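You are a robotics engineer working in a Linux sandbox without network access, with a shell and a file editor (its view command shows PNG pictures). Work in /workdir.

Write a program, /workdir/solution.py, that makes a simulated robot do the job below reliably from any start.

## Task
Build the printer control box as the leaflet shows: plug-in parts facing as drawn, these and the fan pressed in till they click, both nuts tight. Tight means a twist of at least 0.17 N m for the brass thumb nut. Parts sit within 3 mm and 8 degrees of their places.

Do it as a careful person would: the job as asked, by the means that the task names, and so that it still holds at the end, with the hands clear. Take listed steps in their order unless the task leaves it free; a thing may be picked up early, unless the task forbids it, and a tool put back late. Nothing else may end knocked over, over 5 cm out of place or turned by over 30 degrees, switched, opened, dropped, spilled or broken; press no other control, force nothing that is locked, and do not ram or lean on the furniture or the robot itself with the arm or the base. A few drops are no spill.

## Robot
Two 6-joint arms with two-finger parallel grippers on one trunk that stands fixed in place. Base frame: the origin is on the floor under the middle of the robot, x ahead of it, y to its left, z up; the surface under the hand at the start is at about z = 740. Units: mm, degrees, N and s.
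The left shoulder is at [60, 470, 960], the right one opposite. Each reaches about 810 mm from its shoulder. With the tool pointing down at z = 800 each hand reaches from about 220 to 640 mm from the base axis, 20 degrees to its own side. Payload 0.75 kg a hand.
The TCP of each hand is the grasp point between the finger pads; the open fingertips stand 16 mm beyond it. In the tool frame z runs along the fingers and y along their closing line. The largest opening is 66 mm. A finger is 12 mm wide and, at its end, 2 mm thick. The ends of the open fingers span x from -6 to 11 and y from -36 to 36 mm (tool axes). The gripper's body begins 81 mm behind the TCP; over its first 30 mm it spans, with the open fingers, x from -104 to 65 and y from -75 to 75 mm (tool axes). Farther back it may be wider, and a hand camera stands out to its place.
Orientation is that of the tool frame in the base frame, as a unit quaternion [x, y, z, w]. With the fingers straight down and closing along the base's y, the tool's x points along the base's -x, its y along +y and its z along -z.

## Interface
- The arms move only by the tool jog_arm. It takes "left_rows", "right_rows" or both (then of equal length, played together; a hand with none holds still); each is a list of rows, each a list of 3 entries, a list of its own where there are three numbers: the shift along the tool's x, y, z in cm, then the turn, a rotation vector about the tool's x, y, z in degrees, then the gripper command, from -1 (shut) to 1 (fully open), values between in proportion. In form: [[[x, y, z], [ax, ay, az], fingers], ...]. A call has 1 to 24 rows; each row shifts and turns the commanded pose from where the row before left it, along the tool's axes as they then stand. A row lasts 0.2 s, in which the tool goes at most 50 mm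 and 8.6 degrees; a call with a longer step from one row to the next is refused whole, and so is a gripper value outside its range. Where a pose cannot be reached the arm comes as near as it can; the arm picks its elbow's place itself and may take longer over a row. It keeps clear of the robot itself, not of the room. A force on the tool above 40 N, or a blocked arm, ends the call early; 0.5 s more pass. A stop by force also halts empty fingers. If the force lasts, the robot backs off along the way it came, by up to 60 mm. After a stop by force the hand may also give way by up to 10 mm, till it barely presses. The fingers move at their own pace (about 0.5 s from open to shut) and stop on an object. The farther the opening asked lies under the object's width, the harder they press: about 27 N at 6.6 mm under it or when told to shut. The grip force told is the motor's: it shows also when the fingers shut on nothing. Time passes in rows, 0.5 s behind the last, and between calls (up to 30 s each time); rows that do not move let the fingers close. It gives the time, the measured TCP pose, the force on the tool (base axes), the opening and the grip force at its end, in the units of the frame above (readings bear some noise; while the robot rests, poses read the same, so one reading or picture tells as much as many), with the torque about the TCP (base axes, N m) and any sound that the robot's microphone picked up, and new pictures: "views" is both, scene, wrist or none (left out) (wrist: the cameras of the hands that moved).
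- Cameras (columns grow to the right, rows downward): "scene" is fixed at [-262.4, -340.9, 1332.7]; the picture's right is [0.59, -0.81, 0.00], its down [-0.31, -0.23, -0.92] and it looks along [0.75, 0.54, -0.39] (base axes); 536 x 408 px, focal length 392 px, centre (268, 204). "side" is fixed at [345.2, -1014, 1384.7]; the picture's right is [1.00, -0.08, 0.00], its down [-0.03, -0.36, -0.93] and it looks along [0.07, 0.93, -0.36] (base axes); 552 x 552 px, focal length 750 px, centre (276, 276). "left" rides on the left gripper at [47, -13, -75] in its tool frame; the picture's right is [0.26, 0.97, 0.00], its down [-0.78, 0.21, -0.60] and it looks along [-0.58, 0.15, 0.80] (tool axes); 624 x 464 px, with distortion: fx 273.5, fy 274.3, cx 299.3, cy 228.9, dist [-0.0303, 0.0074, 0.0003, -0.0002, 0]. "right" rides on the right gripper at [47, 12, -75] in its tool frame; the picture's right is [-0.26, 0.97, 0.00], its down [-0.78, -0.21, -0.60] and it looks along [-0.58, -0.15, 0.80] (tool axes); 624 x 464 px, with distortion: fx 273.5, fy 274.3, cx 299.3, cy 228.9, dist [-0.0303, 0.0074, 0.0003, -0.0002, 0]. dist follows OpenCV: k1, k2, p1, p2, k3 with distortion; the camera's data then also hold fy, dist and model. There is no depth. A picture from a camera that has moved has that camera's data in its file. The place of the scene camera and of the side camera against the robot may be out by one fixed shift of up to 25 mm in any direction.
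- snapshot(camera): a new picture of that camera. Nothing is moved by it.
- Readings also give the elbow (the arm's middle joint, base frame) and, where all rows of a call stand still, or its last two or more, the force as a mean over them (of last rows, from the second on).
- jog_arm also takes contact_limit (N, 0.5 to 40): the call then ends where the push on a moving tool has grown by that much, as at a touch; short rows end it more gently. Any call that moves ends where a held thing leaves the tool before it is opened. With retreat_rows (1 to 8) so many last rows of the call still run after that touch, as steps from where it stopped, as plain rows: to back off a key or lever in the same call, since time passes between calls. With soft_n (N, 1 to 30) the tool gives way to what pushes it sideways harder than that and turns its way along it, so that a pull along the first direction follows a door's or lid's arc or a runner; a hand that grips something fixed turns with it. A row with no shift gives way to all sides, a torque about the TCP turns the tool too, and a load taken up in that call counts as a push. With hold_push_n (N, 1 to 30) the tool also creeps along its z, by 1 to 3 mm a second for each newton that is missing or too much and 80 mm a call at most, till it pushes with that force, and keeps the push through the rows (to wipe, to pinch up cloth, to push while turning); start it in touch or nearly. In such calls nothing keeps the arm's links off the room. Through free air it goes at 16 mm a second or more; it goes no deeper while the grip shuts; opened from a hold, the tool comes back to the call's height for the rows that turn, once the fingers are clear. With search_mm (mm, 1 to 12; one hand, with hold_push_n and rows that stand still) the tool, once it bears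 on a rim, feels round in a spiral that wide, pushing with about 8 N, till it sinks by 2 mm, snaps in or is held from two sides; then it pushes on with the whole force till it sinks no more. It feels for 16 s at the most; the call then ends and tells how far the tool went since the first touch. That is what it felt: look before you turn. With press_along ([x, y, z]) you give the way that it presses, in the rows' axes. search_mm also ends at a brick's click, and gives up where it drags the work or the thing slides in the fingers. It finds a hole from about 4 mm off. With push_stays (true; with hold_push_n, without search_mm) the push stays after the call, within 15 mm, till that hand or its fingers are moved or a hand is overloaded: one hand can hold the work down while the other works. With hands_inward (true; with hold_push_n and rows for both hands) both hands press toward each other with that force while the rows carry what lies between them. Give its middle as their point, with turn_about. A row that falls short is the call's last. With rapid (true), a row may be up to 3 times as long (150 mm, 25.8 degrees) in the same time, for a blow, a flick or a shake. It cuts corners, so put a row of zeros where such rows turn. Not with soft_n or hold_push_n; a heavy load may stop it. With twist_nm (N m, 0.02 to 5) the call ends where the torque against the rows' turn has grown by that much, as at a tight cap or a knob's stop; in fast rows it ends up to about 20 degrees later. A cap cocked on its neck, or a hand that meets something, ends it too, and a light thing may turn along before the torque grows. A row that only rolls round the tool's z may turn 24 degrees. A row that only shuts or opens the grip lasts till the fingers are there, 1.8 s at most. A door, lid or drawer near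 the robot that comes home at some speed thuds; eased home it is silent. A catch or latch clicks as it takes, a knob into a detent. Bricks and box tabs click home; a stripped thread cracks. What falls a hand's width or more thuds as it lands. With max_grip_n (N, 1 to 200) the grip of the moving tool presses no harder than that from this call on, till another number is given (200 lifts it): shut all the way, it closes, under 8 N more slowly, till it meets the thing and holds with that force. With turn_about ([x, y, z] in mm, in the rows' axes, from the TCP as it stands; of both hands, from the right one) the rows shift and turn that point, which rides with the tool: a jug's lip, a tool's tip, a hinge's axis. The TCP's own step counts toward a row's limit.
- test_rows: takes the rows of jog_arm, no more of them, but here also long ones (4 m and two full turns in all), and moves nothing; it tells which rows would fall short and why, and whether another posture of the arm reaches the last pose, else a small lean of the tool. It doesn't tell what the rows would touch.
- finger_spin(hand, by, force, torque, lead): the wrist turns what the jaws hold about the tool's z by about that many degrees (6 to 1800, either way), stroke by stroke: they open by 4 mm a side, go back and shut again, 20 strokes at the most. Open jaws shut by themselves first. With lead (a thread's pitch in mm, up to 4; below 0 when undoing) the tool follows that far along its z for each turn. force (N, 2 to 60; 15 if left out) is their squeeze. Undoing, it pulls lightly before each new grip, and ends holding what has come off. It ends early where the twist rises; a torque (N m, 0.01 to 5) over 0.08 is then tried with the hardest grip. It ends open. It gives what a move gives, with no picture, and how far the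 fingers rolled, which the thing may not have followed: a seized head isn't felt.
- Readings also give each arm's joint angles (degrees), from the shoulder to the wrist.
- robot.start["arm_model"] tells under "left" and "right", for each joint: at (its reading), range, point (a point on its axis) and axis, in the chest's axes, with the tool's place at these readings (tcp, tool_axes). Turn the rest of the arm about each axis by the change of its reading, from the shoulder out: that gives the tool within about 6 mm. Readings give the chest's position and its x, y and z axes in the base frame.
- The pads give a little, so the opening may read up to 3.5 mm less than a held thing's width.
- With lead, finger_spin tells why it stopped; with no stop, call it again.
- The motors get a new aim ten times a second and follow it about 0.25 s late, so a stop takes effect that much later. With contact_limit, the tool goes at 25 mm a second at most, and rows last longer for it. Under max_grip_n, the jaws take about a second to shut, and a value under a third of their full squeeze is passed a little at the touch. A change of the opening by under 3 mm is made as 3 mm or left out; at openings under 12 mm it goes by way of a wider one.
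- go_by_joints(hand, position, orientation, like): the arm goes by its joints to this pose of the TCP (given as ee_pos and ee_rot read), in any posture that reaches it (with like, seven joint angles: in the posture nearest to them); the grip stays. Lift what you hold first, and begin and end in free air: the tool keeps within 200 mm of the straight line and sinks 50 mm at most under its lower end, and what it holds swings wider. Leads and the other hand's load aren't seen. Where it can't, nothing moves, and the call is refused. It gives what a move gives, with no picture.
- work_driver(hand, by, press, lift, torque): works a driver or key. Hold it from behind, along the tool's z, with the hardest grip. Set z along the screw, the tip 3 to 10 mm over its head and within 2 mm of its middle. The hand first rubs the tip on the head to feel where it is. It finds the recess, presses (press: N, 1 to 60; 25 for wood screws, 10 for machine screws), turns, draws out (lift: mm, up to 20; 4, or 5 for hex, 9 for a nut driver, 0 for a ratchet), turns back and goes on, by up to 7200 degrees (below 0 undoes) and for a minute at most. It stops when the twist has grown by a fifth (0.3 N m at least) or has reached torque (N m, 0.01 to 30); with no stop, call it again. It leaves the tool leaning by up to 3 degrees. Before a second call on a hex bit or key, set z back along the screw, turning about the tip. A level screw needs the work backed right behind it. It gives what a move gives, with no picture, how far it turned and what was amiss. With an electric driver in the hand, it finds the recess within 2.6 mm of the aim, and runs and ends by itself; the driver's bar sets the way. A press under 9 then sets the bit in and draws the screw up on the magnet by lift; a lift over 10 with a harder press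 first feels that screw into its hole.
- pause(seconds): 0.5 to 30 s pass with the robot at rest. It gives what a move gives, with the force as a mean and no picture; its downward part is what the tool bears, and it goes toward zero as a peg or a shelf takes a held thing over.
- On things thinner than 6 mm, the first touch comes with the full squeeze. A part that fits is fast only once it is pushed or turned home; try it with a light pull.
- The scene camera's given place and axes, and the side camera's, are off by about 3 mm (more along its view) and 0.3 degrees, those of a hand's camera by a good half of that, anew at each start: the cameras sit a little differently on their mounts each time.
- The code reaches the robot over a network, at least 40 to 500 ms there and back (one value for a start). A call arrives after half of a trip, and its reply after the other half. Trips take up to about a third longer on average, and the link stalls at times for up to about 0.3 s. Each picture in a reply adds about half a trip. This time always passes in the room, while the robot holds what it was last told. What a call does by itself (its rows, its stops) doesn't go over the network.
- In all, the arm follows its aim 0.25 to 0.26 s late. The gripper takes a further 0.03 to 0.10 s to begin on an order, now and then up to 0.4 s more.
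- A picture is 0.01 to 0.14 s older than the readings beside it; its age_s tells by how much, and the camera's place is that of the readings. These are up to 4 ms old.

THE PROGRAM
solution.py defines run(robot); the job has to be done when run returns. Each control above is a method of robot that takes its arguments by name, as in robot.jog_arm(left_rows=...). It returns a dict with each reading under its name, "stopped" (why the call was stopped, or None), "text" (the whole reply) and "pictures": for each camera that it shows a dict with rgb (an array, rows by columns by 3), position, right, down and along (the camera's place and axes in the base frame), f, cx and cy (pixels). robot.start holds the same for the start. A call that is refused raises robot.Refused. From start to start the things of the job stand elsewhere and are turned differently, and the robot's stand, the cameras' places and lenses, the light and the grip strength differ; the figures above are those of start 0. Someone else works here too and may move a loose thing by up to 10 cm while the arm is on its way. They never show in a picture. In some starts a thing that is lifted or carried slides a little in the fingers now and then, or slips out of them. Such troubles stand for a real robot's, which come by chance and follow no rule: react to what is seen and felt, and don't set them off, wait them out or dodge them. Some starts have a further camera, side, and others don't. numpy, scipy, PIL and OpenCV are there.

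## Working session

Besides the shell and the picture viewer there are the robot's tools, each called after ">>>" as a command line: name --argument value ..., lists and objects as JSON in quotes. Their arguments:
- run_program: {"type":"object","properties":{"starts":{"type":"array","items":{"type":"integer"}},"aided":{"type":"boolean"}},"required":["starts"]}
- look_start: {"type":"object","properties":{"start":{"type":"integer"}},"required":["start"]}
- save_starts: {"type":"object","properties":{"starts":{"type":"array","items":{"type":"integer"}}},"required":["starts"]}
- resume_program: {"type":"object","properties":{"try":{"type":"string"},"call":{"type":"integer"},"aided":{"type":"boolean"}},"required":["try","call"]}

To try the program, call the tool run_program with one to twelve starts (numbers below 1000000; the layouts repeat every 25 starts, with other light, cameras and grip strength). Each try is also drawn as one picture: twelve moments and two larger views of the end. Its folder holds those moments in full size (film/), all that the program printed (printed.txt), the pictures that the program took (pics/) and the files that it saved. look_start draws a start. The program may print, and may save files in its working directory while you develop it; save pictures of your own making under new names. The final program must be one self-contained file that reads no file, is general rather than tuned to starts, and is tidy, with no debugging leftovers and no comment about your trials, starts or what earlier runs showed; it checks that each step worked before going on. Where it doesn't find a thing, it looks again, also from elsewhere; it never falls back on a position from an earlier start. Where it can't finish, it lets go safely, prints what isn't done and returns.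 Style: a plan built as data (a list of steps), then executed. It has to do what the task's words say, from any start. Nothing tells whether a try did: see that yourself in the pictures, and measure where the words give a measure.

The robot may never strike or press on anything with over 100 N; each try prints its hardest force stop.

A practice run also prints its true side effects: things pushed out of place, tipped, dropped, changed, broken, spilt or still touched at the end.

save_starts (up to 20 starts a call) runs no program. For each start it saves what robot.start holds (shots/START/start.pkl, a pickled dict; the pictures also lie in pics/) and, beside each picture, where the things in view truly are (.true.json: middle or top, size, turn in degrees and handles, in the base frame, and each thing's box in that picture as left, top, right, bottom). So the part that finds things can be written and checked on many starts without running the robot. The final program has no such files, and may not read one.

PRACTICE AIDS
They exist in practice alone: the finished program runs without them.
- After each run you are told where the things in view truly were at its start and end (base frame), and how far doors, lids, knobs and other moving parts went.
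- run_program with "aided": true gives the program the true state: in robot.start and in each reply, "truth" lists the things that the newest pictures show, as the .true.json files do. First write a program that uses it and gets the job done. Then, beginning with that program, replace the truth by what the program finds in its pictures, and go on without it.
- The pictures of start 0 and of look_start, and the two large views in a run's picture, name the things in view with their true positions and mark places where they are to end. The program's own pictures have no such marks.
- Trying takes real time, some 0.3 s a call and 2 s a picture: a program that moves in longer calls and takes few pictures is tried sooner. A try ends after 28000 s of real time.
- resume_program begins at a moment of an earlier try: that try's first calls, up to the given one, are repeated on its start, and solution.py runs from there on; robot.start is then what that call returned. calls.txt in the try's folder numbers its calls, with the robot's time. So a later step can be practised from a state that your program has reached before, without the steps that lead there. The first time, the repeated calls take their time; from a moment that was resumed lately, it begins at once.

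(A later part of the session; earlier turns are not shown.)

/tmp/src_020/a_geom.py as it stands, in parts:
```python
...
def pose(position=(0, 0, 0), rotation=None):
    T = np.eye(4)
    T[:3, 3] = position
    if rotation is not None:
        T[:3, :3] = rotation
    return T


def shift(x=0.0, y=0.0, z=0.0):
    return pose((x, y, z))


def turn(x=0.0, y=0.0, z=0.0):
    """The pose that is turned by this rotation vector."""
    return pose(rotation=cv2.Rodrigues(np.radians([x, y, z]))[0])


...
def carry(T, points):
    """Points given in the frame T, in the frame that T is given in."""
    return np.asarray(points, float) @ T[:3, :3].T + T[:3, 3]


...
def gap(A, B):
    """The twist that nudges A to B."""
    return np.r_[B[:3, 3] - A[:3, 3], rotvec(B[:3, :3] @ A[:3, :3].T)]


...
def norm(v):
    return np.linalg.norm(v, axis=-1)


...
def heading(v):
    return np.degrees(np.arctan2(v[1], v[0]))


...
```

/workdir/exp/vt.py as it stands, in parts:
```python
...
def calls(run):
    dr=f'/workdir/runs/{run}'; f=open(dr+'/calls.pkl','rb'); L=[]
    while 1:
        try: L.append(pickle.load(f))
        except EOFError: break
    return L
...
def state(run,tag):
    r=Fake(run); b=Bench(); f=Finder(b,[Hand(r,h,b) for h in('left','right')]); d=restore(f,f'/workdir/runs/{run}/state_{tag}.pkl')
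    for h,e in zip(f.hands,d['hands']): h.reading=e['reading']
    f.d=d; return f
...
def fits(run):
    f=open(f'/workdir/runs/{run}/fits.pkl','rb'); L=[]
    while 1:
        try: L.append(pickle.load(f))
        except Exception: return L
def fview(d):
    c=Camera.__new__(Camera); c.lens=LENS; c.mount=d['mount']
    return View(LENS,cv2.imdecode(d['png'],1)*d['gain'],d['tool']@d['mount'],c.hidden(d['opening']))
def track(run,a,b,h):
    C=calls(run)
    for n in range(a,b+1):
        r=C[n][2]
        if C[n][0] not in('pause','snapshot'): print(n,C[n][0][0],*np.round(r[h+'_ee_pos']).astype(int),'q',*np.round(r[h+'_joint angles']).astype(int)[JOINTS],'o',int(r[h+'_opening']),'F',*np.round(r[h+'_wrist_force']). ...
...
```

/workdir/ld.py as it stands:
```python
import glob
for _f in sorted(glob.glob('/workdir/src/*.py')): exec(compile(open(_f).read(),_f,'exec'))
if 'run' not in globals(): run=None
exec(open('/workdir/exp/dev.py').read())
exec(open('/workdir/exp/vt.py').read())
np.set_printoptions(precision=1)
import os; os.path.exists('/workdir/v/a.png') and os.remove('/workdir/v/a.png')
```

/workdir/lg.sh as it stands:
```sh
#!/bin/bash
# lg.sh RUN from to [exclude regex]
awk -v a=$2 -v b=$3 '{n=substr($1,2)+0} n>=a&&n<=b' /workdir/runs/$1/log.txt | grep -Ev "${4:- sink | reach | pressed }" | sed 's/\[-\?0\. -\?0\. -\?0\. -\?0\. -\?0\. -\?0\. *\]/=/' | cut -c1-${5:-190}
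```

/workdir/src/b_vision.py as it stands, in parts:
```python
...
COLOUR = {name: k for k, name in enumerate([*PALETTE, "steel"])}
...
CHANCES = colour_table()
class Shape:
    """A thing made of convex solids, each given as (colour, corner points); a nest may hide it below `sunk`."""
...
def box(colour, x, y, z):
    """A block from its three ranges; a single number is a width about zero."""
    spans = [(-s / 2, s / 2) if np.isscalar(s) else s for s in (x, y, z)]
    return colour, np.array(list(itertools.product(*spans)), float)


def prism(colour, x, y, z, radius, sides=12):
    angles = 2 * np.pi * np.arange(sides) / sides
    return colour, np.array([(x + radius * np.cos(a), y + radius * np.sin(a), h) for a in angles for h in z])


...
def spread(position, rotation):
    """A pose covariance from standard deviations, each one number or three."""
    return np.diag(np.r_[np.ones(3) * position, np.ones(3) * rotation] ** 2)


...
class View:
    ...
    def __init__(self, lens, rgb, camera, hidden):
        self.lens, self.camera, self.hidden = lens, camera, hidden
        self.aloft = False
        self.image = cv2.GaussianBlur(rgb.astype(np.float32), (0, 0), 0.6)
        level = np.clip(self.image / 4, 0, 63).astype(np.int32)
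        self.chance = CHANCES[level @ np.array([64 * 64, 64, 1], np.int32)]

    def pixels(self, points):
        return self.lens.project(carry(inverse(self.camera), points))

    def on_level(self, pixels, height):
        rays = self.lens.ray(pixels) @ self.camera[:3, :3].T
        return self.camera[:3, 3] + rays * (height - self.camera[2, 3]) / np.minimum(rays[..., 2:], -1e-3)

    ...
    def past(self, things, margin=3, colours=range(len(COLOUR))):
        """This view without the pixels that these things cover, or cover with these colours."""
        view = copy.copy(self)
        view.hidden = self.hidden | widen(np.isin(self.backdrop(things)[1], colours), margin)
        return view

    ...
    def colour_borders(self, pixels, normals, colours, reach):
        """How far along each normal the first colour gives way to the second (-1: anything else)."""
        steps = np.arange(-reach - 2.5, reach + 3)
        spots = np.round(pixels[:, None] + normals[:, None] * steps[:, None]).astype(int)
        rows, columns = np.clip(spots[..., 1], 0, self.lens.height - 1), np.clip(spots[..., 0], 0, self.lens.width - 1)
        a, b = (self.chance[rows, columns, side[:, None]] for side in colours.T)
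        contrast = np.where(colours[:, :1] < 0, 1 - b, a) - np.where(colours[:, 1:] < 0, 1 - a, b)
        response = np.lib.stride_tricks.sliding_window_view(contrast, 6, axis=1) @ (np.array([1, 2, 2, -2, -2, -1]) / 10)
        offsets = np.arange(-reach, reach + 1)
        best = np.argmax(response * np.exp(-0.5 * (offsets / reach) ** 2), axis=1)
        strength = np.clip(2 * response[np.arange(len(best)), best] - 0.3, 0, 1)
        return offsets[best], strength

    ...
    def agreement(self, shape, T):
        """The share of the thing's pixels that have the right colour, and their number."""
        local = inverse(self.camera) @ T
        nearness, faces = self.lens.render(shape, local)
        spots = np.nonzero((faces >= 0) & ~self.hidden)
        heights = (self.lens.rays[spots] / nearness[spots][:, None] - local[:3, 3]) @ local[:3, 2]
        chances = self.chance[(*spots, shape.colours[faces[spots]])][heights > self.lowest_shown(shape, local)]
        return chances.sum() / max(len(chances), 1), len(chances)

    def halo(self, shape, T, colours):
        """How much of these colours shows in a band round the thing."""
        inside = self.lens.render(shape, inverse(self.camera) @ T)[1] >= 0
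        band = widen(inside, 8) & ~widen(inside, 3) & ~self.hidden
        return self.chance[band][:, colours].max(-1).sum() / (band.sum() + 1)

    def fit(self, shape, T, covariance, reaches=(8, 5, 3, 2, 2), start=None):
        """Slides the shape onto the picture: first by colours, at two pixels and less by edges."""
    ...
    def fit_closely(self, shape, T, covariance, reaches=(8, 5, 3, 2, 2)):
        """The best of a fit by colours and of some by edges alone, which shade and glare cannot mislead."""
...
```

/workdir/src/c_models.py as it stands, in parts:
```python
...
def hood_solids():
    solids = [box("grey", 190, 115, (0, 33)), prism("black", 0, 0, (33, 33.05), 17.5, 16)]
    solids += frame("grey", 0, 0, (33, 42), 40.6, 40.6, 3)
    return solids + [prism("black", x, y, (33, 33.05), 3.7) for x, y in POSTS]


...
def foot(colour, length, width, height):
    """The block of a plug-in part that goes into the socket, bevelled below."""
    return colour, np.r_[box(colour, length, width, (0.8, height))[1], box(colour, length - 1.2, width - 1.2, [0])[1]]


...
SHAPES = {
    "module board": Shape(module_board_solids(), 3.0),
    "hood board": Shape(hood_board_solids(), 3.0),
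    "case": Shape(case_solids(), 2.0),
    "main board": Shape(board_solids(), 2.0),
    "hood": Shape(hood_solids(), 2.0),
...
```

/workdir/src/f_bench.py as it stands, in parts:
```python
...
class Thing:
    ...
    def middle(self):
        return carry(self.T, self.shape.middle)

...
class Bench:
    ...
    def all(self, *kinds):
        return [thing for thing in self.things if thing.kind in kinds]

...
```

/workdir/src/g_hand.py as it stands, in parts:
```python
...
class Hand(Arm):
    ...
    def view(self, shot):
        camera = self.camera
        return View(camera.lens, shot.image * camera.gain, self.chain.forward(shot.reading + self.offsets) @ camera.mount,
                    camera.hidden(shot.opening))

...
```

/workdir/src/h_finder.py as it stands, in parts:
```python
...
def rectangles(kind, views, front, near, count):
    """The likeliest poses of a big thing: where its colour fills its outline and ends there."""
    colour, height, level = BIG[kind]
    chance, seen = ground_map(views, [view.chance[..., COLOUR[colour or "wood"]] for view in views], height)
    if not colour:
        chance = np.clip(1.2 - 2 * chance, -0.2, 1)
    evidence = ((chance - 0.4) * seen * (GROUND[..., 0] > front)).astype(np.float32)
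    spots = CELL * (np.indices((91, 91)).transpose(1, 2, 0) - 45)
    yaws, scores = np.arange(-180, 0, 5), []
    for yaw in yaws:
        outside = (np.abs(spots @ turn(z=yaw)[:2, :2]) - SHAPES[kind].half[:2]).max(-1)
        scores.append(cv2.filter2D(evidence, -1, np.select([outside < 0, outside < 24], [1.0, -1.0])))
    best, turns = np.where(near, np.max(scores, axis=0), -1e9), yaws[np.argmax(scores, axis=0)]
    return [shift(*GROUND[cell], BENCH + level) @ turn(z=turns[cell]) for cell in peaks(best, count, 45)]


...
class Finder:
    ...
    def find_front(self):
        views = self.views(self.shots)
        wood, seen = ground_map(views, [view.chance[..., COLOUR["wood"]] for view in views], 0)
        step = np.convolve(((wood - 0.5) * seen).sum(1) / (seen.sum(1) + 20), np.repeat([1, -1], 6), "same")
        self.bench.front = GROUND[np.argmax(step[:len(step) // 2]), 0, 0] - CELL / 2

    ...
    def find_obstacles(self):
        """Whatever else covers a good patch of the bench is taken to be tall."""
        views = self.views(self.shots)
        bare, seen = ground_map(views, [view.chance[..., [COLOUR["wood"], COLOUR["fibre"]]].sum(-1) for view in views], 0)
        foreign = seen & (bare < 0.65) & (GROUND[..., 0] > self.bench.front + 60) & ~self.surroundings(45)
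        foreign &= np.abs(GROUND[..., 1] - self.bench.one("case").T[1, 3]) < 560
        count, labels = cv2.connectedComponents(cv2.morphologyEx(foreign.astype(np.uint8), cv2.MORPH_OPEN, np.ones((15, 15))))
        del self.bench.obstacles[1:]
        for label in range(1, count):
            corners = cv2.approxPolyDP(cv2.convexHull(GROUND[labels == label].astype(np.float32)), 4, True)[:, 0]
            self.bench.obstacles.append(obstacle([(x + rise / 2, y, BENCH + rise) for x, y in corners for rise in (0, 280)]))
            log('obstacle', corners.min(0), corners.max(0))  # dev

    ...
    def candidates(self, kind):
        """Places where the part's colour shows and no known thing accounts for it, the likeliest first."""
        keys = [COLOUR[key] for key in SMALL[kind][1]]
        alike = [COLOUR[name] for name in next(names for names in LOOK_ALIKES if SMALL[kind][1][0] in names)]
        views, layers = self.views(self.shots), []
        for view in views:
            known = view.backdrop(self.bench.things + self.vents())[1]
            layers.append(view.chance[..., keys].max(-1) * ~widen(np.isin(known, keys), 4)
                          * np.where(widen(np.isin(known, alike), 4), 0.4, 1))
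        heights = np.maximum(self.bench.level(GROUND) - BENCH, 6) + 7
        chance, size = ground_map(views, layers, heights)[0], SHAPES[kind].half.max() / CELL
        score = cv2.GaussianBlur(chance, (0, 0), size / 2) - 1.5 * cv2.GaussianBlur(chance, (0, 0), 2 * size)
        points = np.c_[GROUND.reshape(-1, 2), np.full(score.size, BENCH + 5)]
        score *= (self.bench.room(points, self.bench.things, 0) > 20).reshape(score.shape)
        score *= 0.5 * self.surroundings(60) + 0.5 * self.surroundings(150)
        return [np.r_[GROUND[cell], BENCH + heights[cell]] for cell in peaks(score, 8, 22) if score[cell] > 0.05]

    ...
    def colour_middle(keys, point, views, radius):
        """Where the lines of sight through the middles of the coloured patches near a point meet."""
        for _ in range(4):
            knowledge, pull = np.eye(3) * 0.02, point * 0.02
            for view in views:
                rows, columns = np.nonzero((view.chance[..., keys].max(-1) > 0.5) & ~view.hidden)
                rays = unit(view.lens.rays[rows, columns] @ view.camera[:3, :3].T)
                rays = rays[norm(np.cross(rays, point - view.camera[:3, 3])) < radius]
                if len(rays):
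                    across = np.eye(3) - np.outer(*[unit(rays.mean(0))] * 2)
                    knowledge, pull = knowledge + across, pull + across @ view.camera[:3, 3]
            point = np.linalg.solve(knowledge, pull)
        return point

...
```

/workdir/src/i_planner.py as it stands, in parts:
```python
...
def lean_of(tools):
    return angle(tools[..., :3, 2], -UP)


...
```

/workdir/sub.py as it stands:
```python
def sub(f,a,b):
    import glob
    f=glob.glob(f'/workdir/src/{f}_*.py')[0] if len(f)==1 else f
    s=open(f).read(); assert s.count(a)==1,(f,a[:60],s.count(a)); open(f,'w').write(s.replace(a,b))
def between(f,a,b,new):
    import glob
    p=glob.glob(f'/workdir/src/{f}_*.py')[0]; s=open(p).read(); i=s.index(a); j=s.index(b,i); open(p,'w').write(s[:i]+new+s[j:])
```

View /workdir/v/a.png

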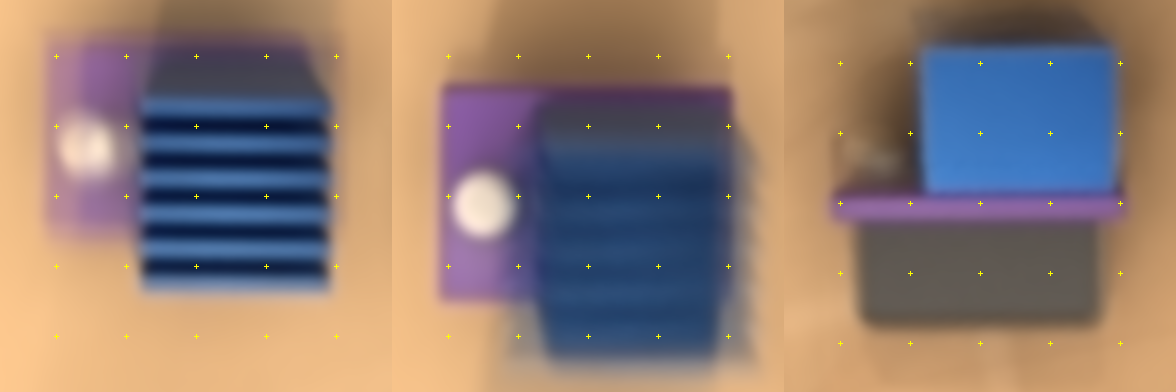

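```bash
cd /workdir && export OMP_NUM_THREADS=1; python3 - <<'EOF'
exec(open('/workdir/sub.py').read())
sub('b','''        self.chance = CHANCES[level @ np.array([64 * 64, 64, 1], np.int32)]
''','''        self.codes = level @ np.array([64 * 64, 64, 1], np.int32)

    def chance(self, *colours):
        """The chance at each pixel of the likeliest of these materials."""
        return CHANCES[:, colours].max(1)[self.codes]
''')
sub('b','self.chance[rows, columns, side[:, None]]','CHANCES[self.codes[rows, columns], side[:, None]]')
sub('b','self.chance[(*spots, shape.colours[faces[spots]])]','CHANCES[self.codes[spots], shape.colours[faces[spots]]]')
sub('b','self.chance[band][:, colours].max(-1).sum()','self.chance(*colours)[band].sum()')
sub('h','view.chance[..., COLOUR[colour or "wood"]]','view.chance(COLOUR[colour or "wood"])')
sub('h','view.chance[..., COLOUR["wood"]]','view.chance(COLOUR["wood"])')
sub('h','view.chance[..., [COLOUR["wood"], COLOUR["fibre"]]].sum(-1)','view.chance(COLOUR["wood"]) + view.chance(COLOUR["fibre"])')
sub('h','layers.append(view.chance[..., keys].max(-1) *','layers.append(view.chance(*keys) *')
sub('h','(view.chance[..., keys].max(-1) > 0.5)','(view.chance(*keys) > 0.5)')
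EOF
grep -n "chance\[" src/*.py exp/vt.py | cut -c1-140; cat > exp/m21.py <<'EOF'
exec(open('/workdir/ld.py').read())
S=SHAPES['driver']; D=[]
for run,dz in (('021_start0',.6),('021_start1',.5),('021_start2',.6),('021_start9',.6),('021_start4',0),('021_start11',.3)):
    C=calls(run)
    for d in fits(run):
        if d['kind']!='driver' or d['tag']!='see': continue
        L=[t for t in C[d['n']][2].get('truth',[]) if 'driver' in t['name']]; m=carry(d['T'],S.middle)
        if not L: continue
        t=min(L,key=lambda t:norm(t['centre']-m))
        if t['tilt']<2 and lean_of(d['tool'])<10 and d['n']%3:
            v=fview(d); z=(740 if t['centre'][2]<754 else 748)+dz; p=v.on_level(v.pixels(carry(d['T'],(0,0,15))),z+15)
            D.append((v,shift(p[0],p[1],z)@turn(z=heading(d['T'][:3,0]))))
print(len(D))
def model(w=13.3,y0=-4,y1=9.5,pz=11.2,pr=1.9,top=21,L=21,W=15):
    return Shape([foot("black", 8, 18, 9), box("purple", W, L, (9, 10.6)), box("blue", w, (y0, y1), (10.6, top)),prism("grey", 0, -7.5, (10.6, pz), pr, 8)], sunk=6)
def ev(cov=spread((3,3,2),(2,2,5)),**k):
    S=model(**k); F=[v.fit_closely(S,T,cov,(5,3,2,2)) for v,T in D]
    z=np.array([f.T[2,3]-T[2,3] for f,(v,T) in zip(F,D)]); t=np.array([gap(T,f.T)[3:]@v.camera[:3,0] for f,(v,T) in zip(F,D)])
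    print(k,f'z {z.mean():.2f}~{z.std():.2f} tilt {t.mean():.2f}~{t.std():.2f} edges {np.mean([f.edges for f in F]):.3f}',flush=True)
ev(); ev(w=13.8,pz=12.1,pr=2.3); ev(w=14,pz=12.1,pr=2.3); ev(w=14,pz=12.1,pr=2.3,y0=-4.1,y1=9.6); ev(w=14,pz=12.6,pr=2.4); ev(w=14.3,pz=12.1,pr=2.3); ev(w=14,pz=12.1,pr=2.3,W=15.3);ev(w=14,pz=12.1,pr=2.3,W=14.7)
EOF
python3 exp/m21.py
```

```text
exp/vt.py:175:    if seg: im=PAL[v.chance[...,:11].argmax(-1)]
exp/vt.py:183:    w,seen=ground_map(V,[v.chance[...,0] for v in V],8); fb=ground_map(V,[v.chance[...,1] for v in V],8)[0]
59
{} z 1.84~0.98 tilt -0.42~1.05 edges 0.724
{'w': 13.8, 'pz': 12.1, 'pr': 2.3} z 0.65~0.85 tilt 0.27~0.51 edges 0.698
{'w': 14, 'pz': 12.1, 'pr': 2.3} z 0.37~0.94 tilt 0.72~0.65 edges 0.680
{'w': 14, 'pz': 12.1, 'pr': 2.3, 'y0': -4.1, 'y1': 9.6} z 0.13~1.00 tilt 0.72~0.67 edges 0.682
{'w': 14, 'pz': 12.6, 'pr': 2.4} z 0.32~0.97 tilt 0.89~0.74 edges 0.660
{'w': 14.3, 'pz': 12.1, 'pr': 2.3} z 0.09~1.08 tilt 1.20~1.11 edges 0.657
{'w': 14, 'pz': 12.1, 'pr': 2.3, 'W': 15.3} z 0.29~0.87 tilt 0.71~0.64 edges 0.690
{'w': 14, 'pz': 12.1, 'pr': 2.3, 'W': 14.7} z 0.39~1.07 tilt 0.80~0.90 edges 0.668
```

```bash
cd /workdir && sed -i 's/v.chance\[...,:11\]/CHANCES[v.codes][...,:11]/; s/v.chance\[...,0\]/v.chance(0)/; s/v.chance\[...,1\]/v.chance(1)/' exp/vt.py; ./lg.sh 021_start2 208 301 "reach|sink|feeler" 120; echo; ./lg.sh 021_start1 1213 1345 "reach|sink|feeler|halo" 140 | head -32; echo; ./lg.sh 021_start0 1152 1163 "halo" 170; python3 - <<'EOF'
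exec(open('/workdir/ld.py').read())
track('021_start0',1157,1163,'left')
EOF
```

```text
#208 == STEP 2 lay the main board on its pins
#208 way main board 0 0.00 [('left', 14, 0, 0, [412, 65, 753], 0)] 2
#213 see main board 0.68 0.89 [0. 1.5 0.6 -5.3 -0.5 -0.3]
#218 see main board 0.66 0.87 [-0.1 0.2 0.3 -0.1 -0.1 -0.1]
#220 grip 14 13.20
#225 in hand NEW 0.60 0.65 0.87 [-0.1 0.1 0.2 -0.1 -0.2 -0.2] 13.20
#228 in hand  0.69 0.69 0.87  13.20
#232 in hand  0.63 0.63 0.88  13.20
#240 entered main board 0.91 true [1. -1. 6.2] yaw0 tilt0 case[401, 64]-89
#244 in hand  0.57 0.59 0.87  13.20
#251 entered main board -0.00 true [1. -0.5 7.2] yaw0 tilt0 case[401, 64]-89
#256 in hand  0.58 0.60 0.88  13.20
#265 entered main board 0.54 true [2. -1.5 7.2] yaw0 tilt0 case[401, 64]-89
#269 in hand  0.58 0.62 0.87  13.20
#277 entered main board -0.02 true [1.8 -1. 7.2] yaw0 tilt0 case[401, 64]-89
#281 in hand  0.59 0.65 0.88  13.20
#292 entered main board 7.11 true [1.2 0. 0.2] yaw0 tilt0 case[401, 64]-89
#301 box case 0.93 0.88 [-1.3 0.1 -0.6 0.2 -0.1 -0.2]
#301 confirm main board 0.62 0.90 [-0.4 -0.4 0.8 0.2 -0.1 0. ] true [0. 0. 0.2] yaw0 tilt0 case[401, 64]-89
#301 == STEP 3 plug the driver into socket X
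#301 way driver 94 3.84 [('left', 21, 49, 44, [388, 272, 740], 0), ('left', 21, 0, 0, [443, 107, 753], 0)] 8

#1213 confirm hood 0.87 0.94 [0.5 0.3 -0.1 -0.2 -0.5 -0. ] true [0. 1. 1.] yaw0 tilt0 case[348, 60]-90
#1213 == STEP 13 set a nut on the left stud
#1213 way nut 0 2.15 [('right', 23, 0, 0, [376, -4, 789], 0), ('left', 23, 0, 0, [350, 139, 795], 0)] 3
#1217 see nut 0.90 0.89 [-1.3 -0.5 0.4 0.1 0.4 0.1]
#1221 see nut 0.89 0.90 [-0.3 0.2 0.2 0.1 -0. -0.4]
#1224 grip 23.60 22.10
#1228 in hand NEW 0.95 0.93 0.91 [-0. 0.1 -0.3 0.2 -0. 0.2] 22.10
#1231 in hand  0.93 0.94 0.75  22.10
#1243 see nut 0.87 0.75 [1.5 1.2 0.4 0.3 1. 1.3]
#1243 way nut 0 2.36 [('right', 23, 0, 0, [316, -16, 789], 0), ('left', 23, 0, 0, [350, 139, 795], 0)] 4
#1247 see nut 0.91 0.89 [-1.1 0.1 0.4 -0.1 -0.1 0. ]
#1251 see nut 0.95 0.89 [-0.2 -0. 0.3 0.5 0.5 -0.3]
#1254 grip 23.60 22.10
#1259 in hand NEW 0.85 0.84 0.90 [-0.5 0.1 -0. -0. -0. -0.3] 22.10
#1262 in hand  0.95 0.97 0.80  22.10
#1275 see nut 0.97 0.80 [-0. 1. 0.7 0.2 0.9 0.1]
#1275 way nut 0 0.00 [('left', 23, 0, 0, [350, 139, 795], 0)] 2
#1280 see nut 0.96 0.78 [0.1 1. -1. 0.3 -0.4 0.2]
#1286 see nut 0.95 0.78 [0.1 -0.1 -0.1 -0. -0. -0.8]
#1289 grip 23.60 22.10
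#1294 in hand NEW 0.82 0.94 0.77 [0.3 -0.3 0.5 -0.2 -0.5 -0.1] 22.10
#1297 in hand  0.96 0.97 0.64  22.10
#1297 box hood 0.87 0.90 [1.8 0.1 -0.5 0.2 -0.1 0.4]
#1300 in hand  0.92 0.96 0.76  22.10
#1300 box hood 0.61 0.91 [0.1 -3. -0.1 0. 0. -0. ]
#1311 entered nut 1.02 true [1. -3. 3.] yaw0 tilt0 case[348, 60]-90
#1315 in hand  0.92 0.96 0.68  22.10
#1315 box hood 0.70 0.90 [-0.4 0.8 -0.1 0.1 0.1 0.1]
#1325 entered nut 1.17 true [0. -3.3 3. ] yaw0 tilt1 case[348, 60]-90
#1329 in hand  0.94 0.97 0.68  22.10
#1329 box hood 0.72 0.90 [0. 0.1 -0.1 0.1 0.1 0. ]
#1340 entered nut 1.94 true [-0. 0.3 -0. ] yaw1 tilt0 case[348, 58]-90

#1152 released True [0.1 1. 0.9] yaw-1 tilt1 case[352, 158]-90
#1152 == STEP 11 plug the orange plug into socket HEAT
#1152 way orange plug 90 4.48 [('left', 12, 35, 54, [447, 80, 740], 0), ('left', 12, 0, 0, [315, 119, 753], 0)] 12
#1157 see orange plug 0.77 0.99 [-2. 0.9 -2.6 -0.5 2.9 1.3]
#1159 reach 1 [-0.5 -0. 0.1] [-0.9 0.1] [0.9 -0. ]
#1161 see orange plug 0.62 0.99 [-0.3 -0.6 -0.9 -1.6 -1.4 -1.1]
#1163 TROUBLE the left hand met something on its way
1158 j 461 15 792 q 38 57 57 42 60 92 o 23 F 4 -2 1
1159 g 462 16 776 q 37 60 56 44 61 93 o 23 F -12 9 3
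1162 g 463 15 770 q 37 60 57 47 59 88 o 22 F 4 -1 6
1163 g 463 15 769 q 37 60 57 47 59 88 o 22 F 9 -2 13
```

```bash
cd /workdir && python3 fv.py 3 400 0.62 021_start1:1297,1300,1329; cat fv.py
```

```text
# fv.py cols W scale run:n,n,... : overlays of logged fits
exec(open('/workdir/ld.py').read())
cols,W,s=int(sys.argv[1]),int(sys.argv[2]),float(sys.argv[3]); ims=[]
for spec in sys.argv[4:]:
    r,ns=spec.split(':'); F=fits(glob.glob(f'/workdir/runs/{r}*')[0].split('/')[-1])
    for n in map(int,ns.split(',')):
        n=min((d['n'] for d in F),key=lambda m:abs(m-n)); D=[d for d in F if d['n']==n]; d=D[0]
        ims.append(crop(fview(d),carry(d['T'],SHAPES[d['kind']].middle) if W<400 else carry(d['tool']@d['mount'],(0,0,100)),[(SHAPES[e['kind']],e['T']) for e in D],W,s)); cv2.putText(ims[-1],str(n),(3,14),0,.5,(255,0,0),2)
show(ims,cols)
```

```bash
cd /workdir && python3 fv.py 2 460 1.2 021_start1:1297,1300
```

```text
(no output)
```

View /workdir/v/a.png

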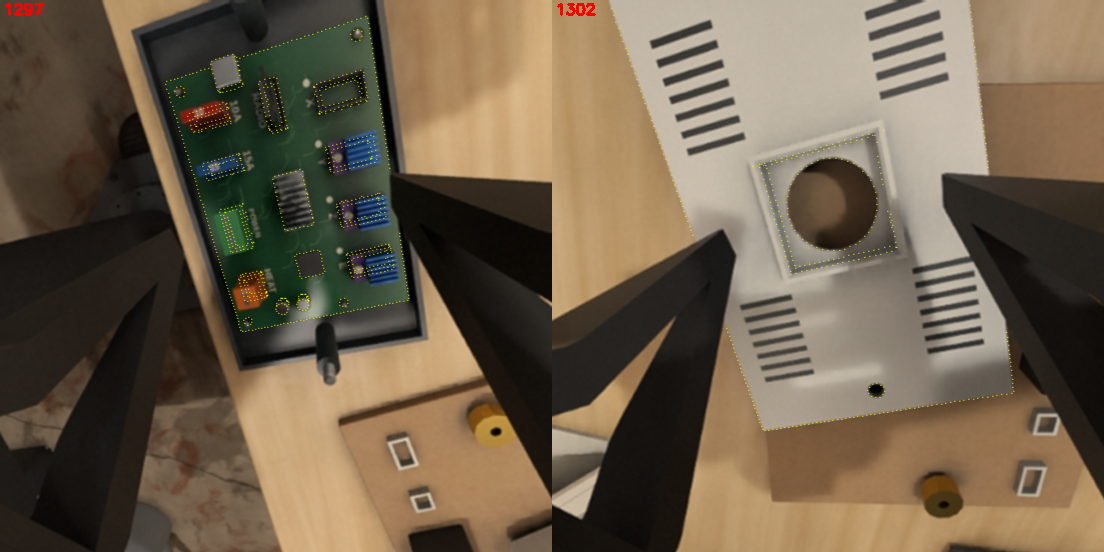

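```bash
cd /workdir && sed -i "s#F=fits(glob.glob(f'/workdir/runs/{r}\*')\[0\].split('/')\[-1\])#F=fits(r)#" fv.py && python3 fv.py 2 460 1 021_start1:1297,1300 && python3 - <<'EOF'
import cv2
a=cv2.imread('/workdir/v/a.png'); print(a.shape)
EOF
```

```text
(460, 920, 3)
```

View /workdir/v/a.png

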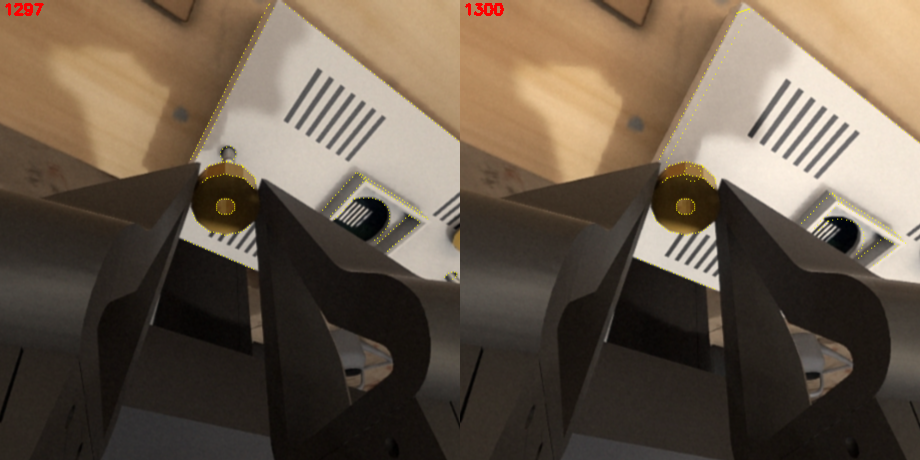

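```bash
cd /workdir && export OMP_NUM_THREADS=1; cat > /tmp/a.py <<'EOF'
exec(open('/workdir/ld.py').read())
H=SHAPES['hood']
def vented(x0=32,w=2.4,n=6,y=(23,45)):
    return Shape(hood_solids()+[box("black",(s*(x0+6*k)-w/2,s*(x0+6*k)+w/2),sorted((t*y[0],t*y[1])),(33,33.05)) for s in(-1,1) for t in(-1,1) for k in range(n)],2.)
V=vented()
for run in('021_start1','021_start9','021_start0'):
  F=[d for d in fits(run) if d['kind']=='hood']
  for p,d in zip(F,F[1:]):
    if d['tag']!='box': continue
    v=fview(d); N=[e for e in fits(run) if e['n']==d['n'] and e['tag']=='hand']
    if not N: continue
    v=v.past([Thing(N[0]['kind'],N[0]['T'])],6)
    out=[]
    for S,r in((H,(14,9,5,3,2,2)),(H,(2,2,2)),(V,(14,9,5,3,2,2)),(V,(5,3,2,2))):
        f=v.fit(S,p['T'],spread((2,2,1),.6),r); out.append(f'{f.edges:.2f}{gap(p["T"],f.T)[:3]}')
    print(d['n'],*out)
EOF
python3 /tmp/a.py
```

```text
1297 0.86[ 1.2 -0.3 -0.3] 0.76[ 1.2 -0.2 -0.2] 0.82[ 1.2 -0.2 -0.2] 0.82[ 1.2 -0.2 -0.2]
1300 0.70[ 0.1 -3.4 -0.5] 0.87[ 0.1  0.  -0. ] 0.83[0.2 0.  0. ] 0.83[0.2 0.  0. ]
1315 0.73[-0.5  0.7 -0.7] 0.72[-0.5  0.7 -0.4] 0.84[-0.6  2.9 -0.3] 0.50[0.7 0.7 0.9]
1329 0.69[-0.1  0.1 -0.8] 0.73[ 0.   0.1 -0.4] 0.84[-0.1  2.3 -0.3] 0.84[-0.1  2.3 -0.3]
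1344 0.64[-0.6 -1.9 -0.6] 0.86[-0.4 -0.7 -0.1] 0.83[-0.4 -0.7 -0.1] 0.83[-0.4 -0.7 -0.1]
1520 0.79[-0.3  1.4  1.3] 0.46[-0.3 -1.   1.2] 0.80[-0.3  1.5  1.3] 0.38[-2.6  0.1 -1. ]
1523 0.76[-0.3 -0.1  0.2] 0.77[-0.3 -0.1  0.2] 0.80[-0.4  0.   0.2] 0.80[-0.4  0.   0.2]
1699 0.73[-0.4  0.4 -0.4] 0.71[-0.4  0.2 -0.4] 0.75[-0.4  0.6  0.2] 0.75[-0.4  0.6  0.2]
1702 0.75[ 0.  -0.2  0.1] 0.74[ 0.  -0.2  0.1] 0.77[ 0.1 -0.   0.6] 0.77[ 0.1 -0.   0.6]
1316 0.69[ 0.1 -1.7  0.3] 0.88[ 0.2 -0.5  1.1] 0.86[ 0.2 -0.4  1.2] 0.86[ 0.2 -0.4  1.2]
1319 0.74[ 0.2 -3.1 -0.7] 0.91[0.  0.5 0.1] 0.88[0.1 0.5 0.2] 0.88[0.1 0.5 0.2]
1474 0.88[1.5 1.1 0.3] 0.34[ 0.6  0.3 -0.6] 0.86[1.5 1.  0.5] 0.85[1.5 1.  0.5]
1477 0.87[-0.1  0.1  0. ] 0.87[-0.1  0.1  0. ] 0.85[-0.1 -0.1  0.1] 0.85[-0.1 -0.1  0.1]
1628 0.84[ 0.4  0.6 -1.1] 0.84[ 0.4  0.5 -1.1] 0.82[ 0.6  0.8 -0.7] 0.82[ 0.6  0.8 -0.7]
1631 0.82[ 0.1 -0.5 -0.4] 0.82[ 0.1 -0.5 -0.4] 0.79[ 0.1 -0.2  0.2] 0.79[ 0.1 -0.2  0.2]
1405 0.65[ 0.7 -1.4 -0.9] 0.86[0.6 1.  1.1] 0.85[0.7 1.  1.3] 0.85[0.7 1.  1.2]
1408 0.61[-0.  -0.7 -0.8] 0.85[ 0.   0.3 -0.2] 0.86[ 0.1  0.4 -0.1] 0.86[ 0.1  0.4 -0.1]
1650 0.80[1.  0.8 0.5] 0.49[ 0.3  0.4 -0.5] 0.82[1.1 0.8 0.7] 0.83[1.  0.8 0.7]
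1653 0.79[ 0.1 -0.   0.2] 0.80[ 0.1 -0.   0.2] 0.80[ 0.2 -0.   0.3] 0.79[ 0.2 -0.   0.3]
1888 0.79[-1.2  0.5 -0.1] 0.78[-1.2  0.5 -0.1] 0.81[-1.2  0.6  0.1] 0.81[-1.2  0.6  0.1]
1891 0.77[ 0.2 -0.4  0.1] 0.78[ 0.2 -0.3  0.1] 0.81[ 0.3 -0.2  0.4] 0.81[ 0.3 -0.2  0.4]
```

```bash
cd /workdir && export OMP_NUM_THREADS=1; cat > /tmp/a.py <<'EOF'
exec(open('/workdir/ld.py').read())
FL=shift(z=9)@turn(x=180)@shift(z=-9)
F=[d for d in fits('021_start11') if d['kind']=='nut' and d['tag']=='see' and d['n']>1690]
for r,rh in ((7,3.25),(6.5,3.25),(6,3.25),(5.5,3.25),(6,3.6)):
    S=Shape([prism("brass", 0, 0, (0, 4), r), prism("brass", 0, 0, (4, 14), 12),prism("black", 0, 0, (-0.05, 14.05), rh)])
    print(r,rh,*[':'.join(f"{100*fview(d).fit(S,d['T']@X,spread(1.5,4),(4,3,2,2,2)).edges:.0f}" for X in(pose(),FL)) for d in F])
EOF
python3 /tmp/a.py; python3 fv.py 4 110 2.5 021_start11:1696,1705,1726,1737; ./lg.sh 021_start11 1610 1740 "reach|sink|halo" 170
```

```text
7 3.25 40:85 45:81 62:52 57:68 76:72 76:77 87:84 86:82 87:88 82:82 87:82 82:84 86:81 80:75
6.5 3.25 42:85 46:81 54:52 60:71 76:71 76:71 87:84 86:87 87:78 82:75 87:74 82:79 86:74 80:75
6 3.25 43:85 46:72 49:47 60:63 76:66 76:66 87:82 86:78 87:76 82:70 87:70 82:70 86:68 80:68
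5.5 3.25 43:85 48:62 40:47 61:59 76:61 76:54 87:77 86:77 87:74 82:73 87:72 82:73 86:75 80:64
6 3.6 41:81 51:73 52:47 61:61 74:61 70:51 86:72 79:69 84:70 80:57 84:71 80:65 81:69 78:64
#1610 box hood 0.99 0.93 [-0.1 -0.7 -0.5 0. -0.1 -0.1]
#1610 confirm nut 0.85 0.74 [-0. -0.5 1. 0.7 -0.9 -3.4] true [0.4 0. 0. ] yaw109 tilt0 case[404, 67]-89
#1610 == STEP 15 set a nut on the right stud
#1660 search nut [368. -12. 796.] [('nut', 0.54, 0.79, 581)]
#1660 way nut 179 10.64 [('right', 23, 50, 42, [370, -7, 801], 90), ('left', 23, 46, 45, [364, -4, 789], 0), ('right', 23, 0, 0, [404, -13, 795], 0)] 391
#1664 see nut 0.60 0.85 [0.5 -0.1 3.3 0.8 -1. 0.5]
#1671 see nut 0.59 0.84 [-0.4 -0.3 0.4 -0.1 0.3 0. ]
#1673 grip 23.60 22.30
#1678 in hand NEW 0.55 0.55 0.82 [0.7 -0. -0.2 -0.3 -1. -0.2] 22.30
#1682 in hand  0.51 0.53 0.81  22.30
#1696 see nut 0.43 0.81 [2.4 5.5 -0.6 -1.4 -13.4 -5.7]
#1696 way nut 101 4.54 [('right', 23, 51, 55, [364, -4, 789], 0), ('right', 23, 0, 0, [404, -13, 795], 0)] 17
#1701 see nut 0.60 0.79 [-0.7 0.7 0.5 0.2 -0.3 0.4]
#1705 see nut 0.56 0.76 [-0.3 -0.1 0.5 0.1 0.2 -0.2]
#1707 grip 23.60 22.30
#1712 in hand NEW 0.29 0.50 0.81 [0.5 -0.1 -2.1 0.1 -0. 0. ] 22.30
#1715 in hand  0.44 0.57 0.85  22.30
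#1726 see nut 0.61 0.72 [-0.5 2.4 -3.6 3.6 0.4 2.1]
#1726 way nut 3 0.08 [('right', 23, 3, 0, [404, -13, 795], 0)] 22
#1731 see nut 0.76 0.75 [-0.7 3.9 0.1 -2.4 -0.2 0.4]
#1737 see nut 0.73 0.76 [-0.1 -0.1 0.4 -0.2 -0.1 0.3]
```

View /workdir/v/a.png

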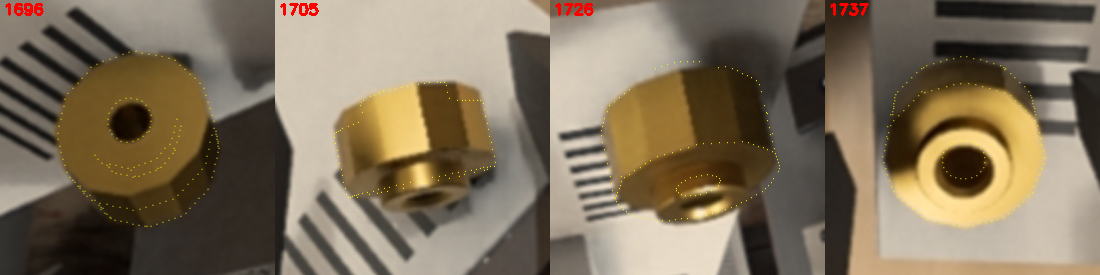

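```bash
cd /workdir && ./lg.sh 021_start11 1425 1466 "reach|sink|halo" 260; python3 - <<'EOF'
exec(open('/workdir/ld.py').read())
track('021_start11',1427,1447,'left'); print(); track('021_start0',1268,1276,'right')
for s in (13,14,15): print([(t.middle.round(),t.seat is None) for t in state('021_start11',s).bench.all('nut')])
EOF
```

```text
#1425 see nut 0.95 0.77 [-0.2 0.1 0.2 0.4 0.1 -0.4]
#1428 grip 23.60 22.10
#1433 in hand NEW 0.02 0.13 0.62 [-0.5 -0.2 0. -0. 0.4 0.3] 0.00
#1434 !! STOPPED stopped in row 1 (left hand): the held thing left the tool; the commanded pose is now the measured one
#1434 !! ['stopped in row 1 (left hand): the held thing left the tool; the commanded pose is now the measured one']
#1434 TROUBLE the left arm was stopped on its way
#1438 way nut 0 0.75 [('left', 23, 0, 0, [401, 151, 795], 0)] 2
#1442 see nut 0.93 0.73 [-0.1 -0.3 2. 0.3 -0.3 -0. ]
#1450 see nut 0.86 0.69 [-0.1 -0.2 0.4 -0.1 -0.1 -0.1]
#1454 grip 23.60 22.10
#1459 in hand NEW 0.93 0.96 0.78 [0. -0.2 -0.3 -0.1 0.2 0. ] 22.10
#1463 in hand  0.92 0.93 0.68  22.10
#1463 box hood 0.83 0.96 [2.9 0.8 1.3 -0.3 -0.4 0.2]
#1466 in hand  0.90 0.91 0.70  22.10
#1466 box hood 0.87 0.95 [-0.4 0.1 -0.2 0. -0. -0.1]
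1427 g 372 -10 814 q 56 55 49 2 76 -18 o 34 F -8 11 1
1428 j 372 -10 813 q 56 55 48 2 76 -19 o 22 F -8 10 2
1429 g 373 -11 815 q 56 55 48 2 76 -19 o 22 F -2 2 -4
1430 g 373 -10 820 q 56 55 48 2 77 -18 o 22 F -1 2 -4
1431 g 373 -10 844 q 56 53 46 2 80 -18 o 23 F -1 2 -4
1434 j 373 -11 846 q 56 53 46 2 81 -18 o 0 F -4 5 -1
1435 j 292 440 966 q 5 -22 131 3 69 5 o 0 F 6 -1 2
1436 j 382 159 943 q 34 6 113 39 39 36 o 66 F -6 4 1
1439 j 383 157 943 q 34 7 113 39 39 36 o 49 F -6 4 0
1440 j 424 0 854 q 51 58 34 3 85 97 o 49 F -10 14 -2
1443 j 425 0 853 q 51 59 34 2 85 97 o 34 F -1 1 1
1444 g 423 2 849 q 51 59 34 2 85 97 o 34 F -4 4 2
1445 g 418 5 836 q 52 60 35 2 85 97 o 34 F 5 -5 2
1446 g 421 2 846 q 52 60 33 2 87 97 o 34 F -12 14 0
1447 g 421 2 842 q 52 60 33 2 86 97 o 34 F 4 -5 2

1268 g 473 -177 799 q 26 33 104 58 29 93 o 46 F 1 1 -6
1269 g 473 -178 818 q 26 30 104 53 30 98 o 46 F 0 0 -6
1272 j 478 -143 904 q 29 24 94 39 41 116 o 0 F 3 1 1
1275 j 495 -213 1044 q 14 12 94 57 59 103 o 65 F 2 2 -3
[(array([ 467., -258.,  755.]), True), (array([494., -89., 755.]), True)]
[(array([404., 153., 802.]), False)]
[(array([403., 153., 796.]), False)]
```

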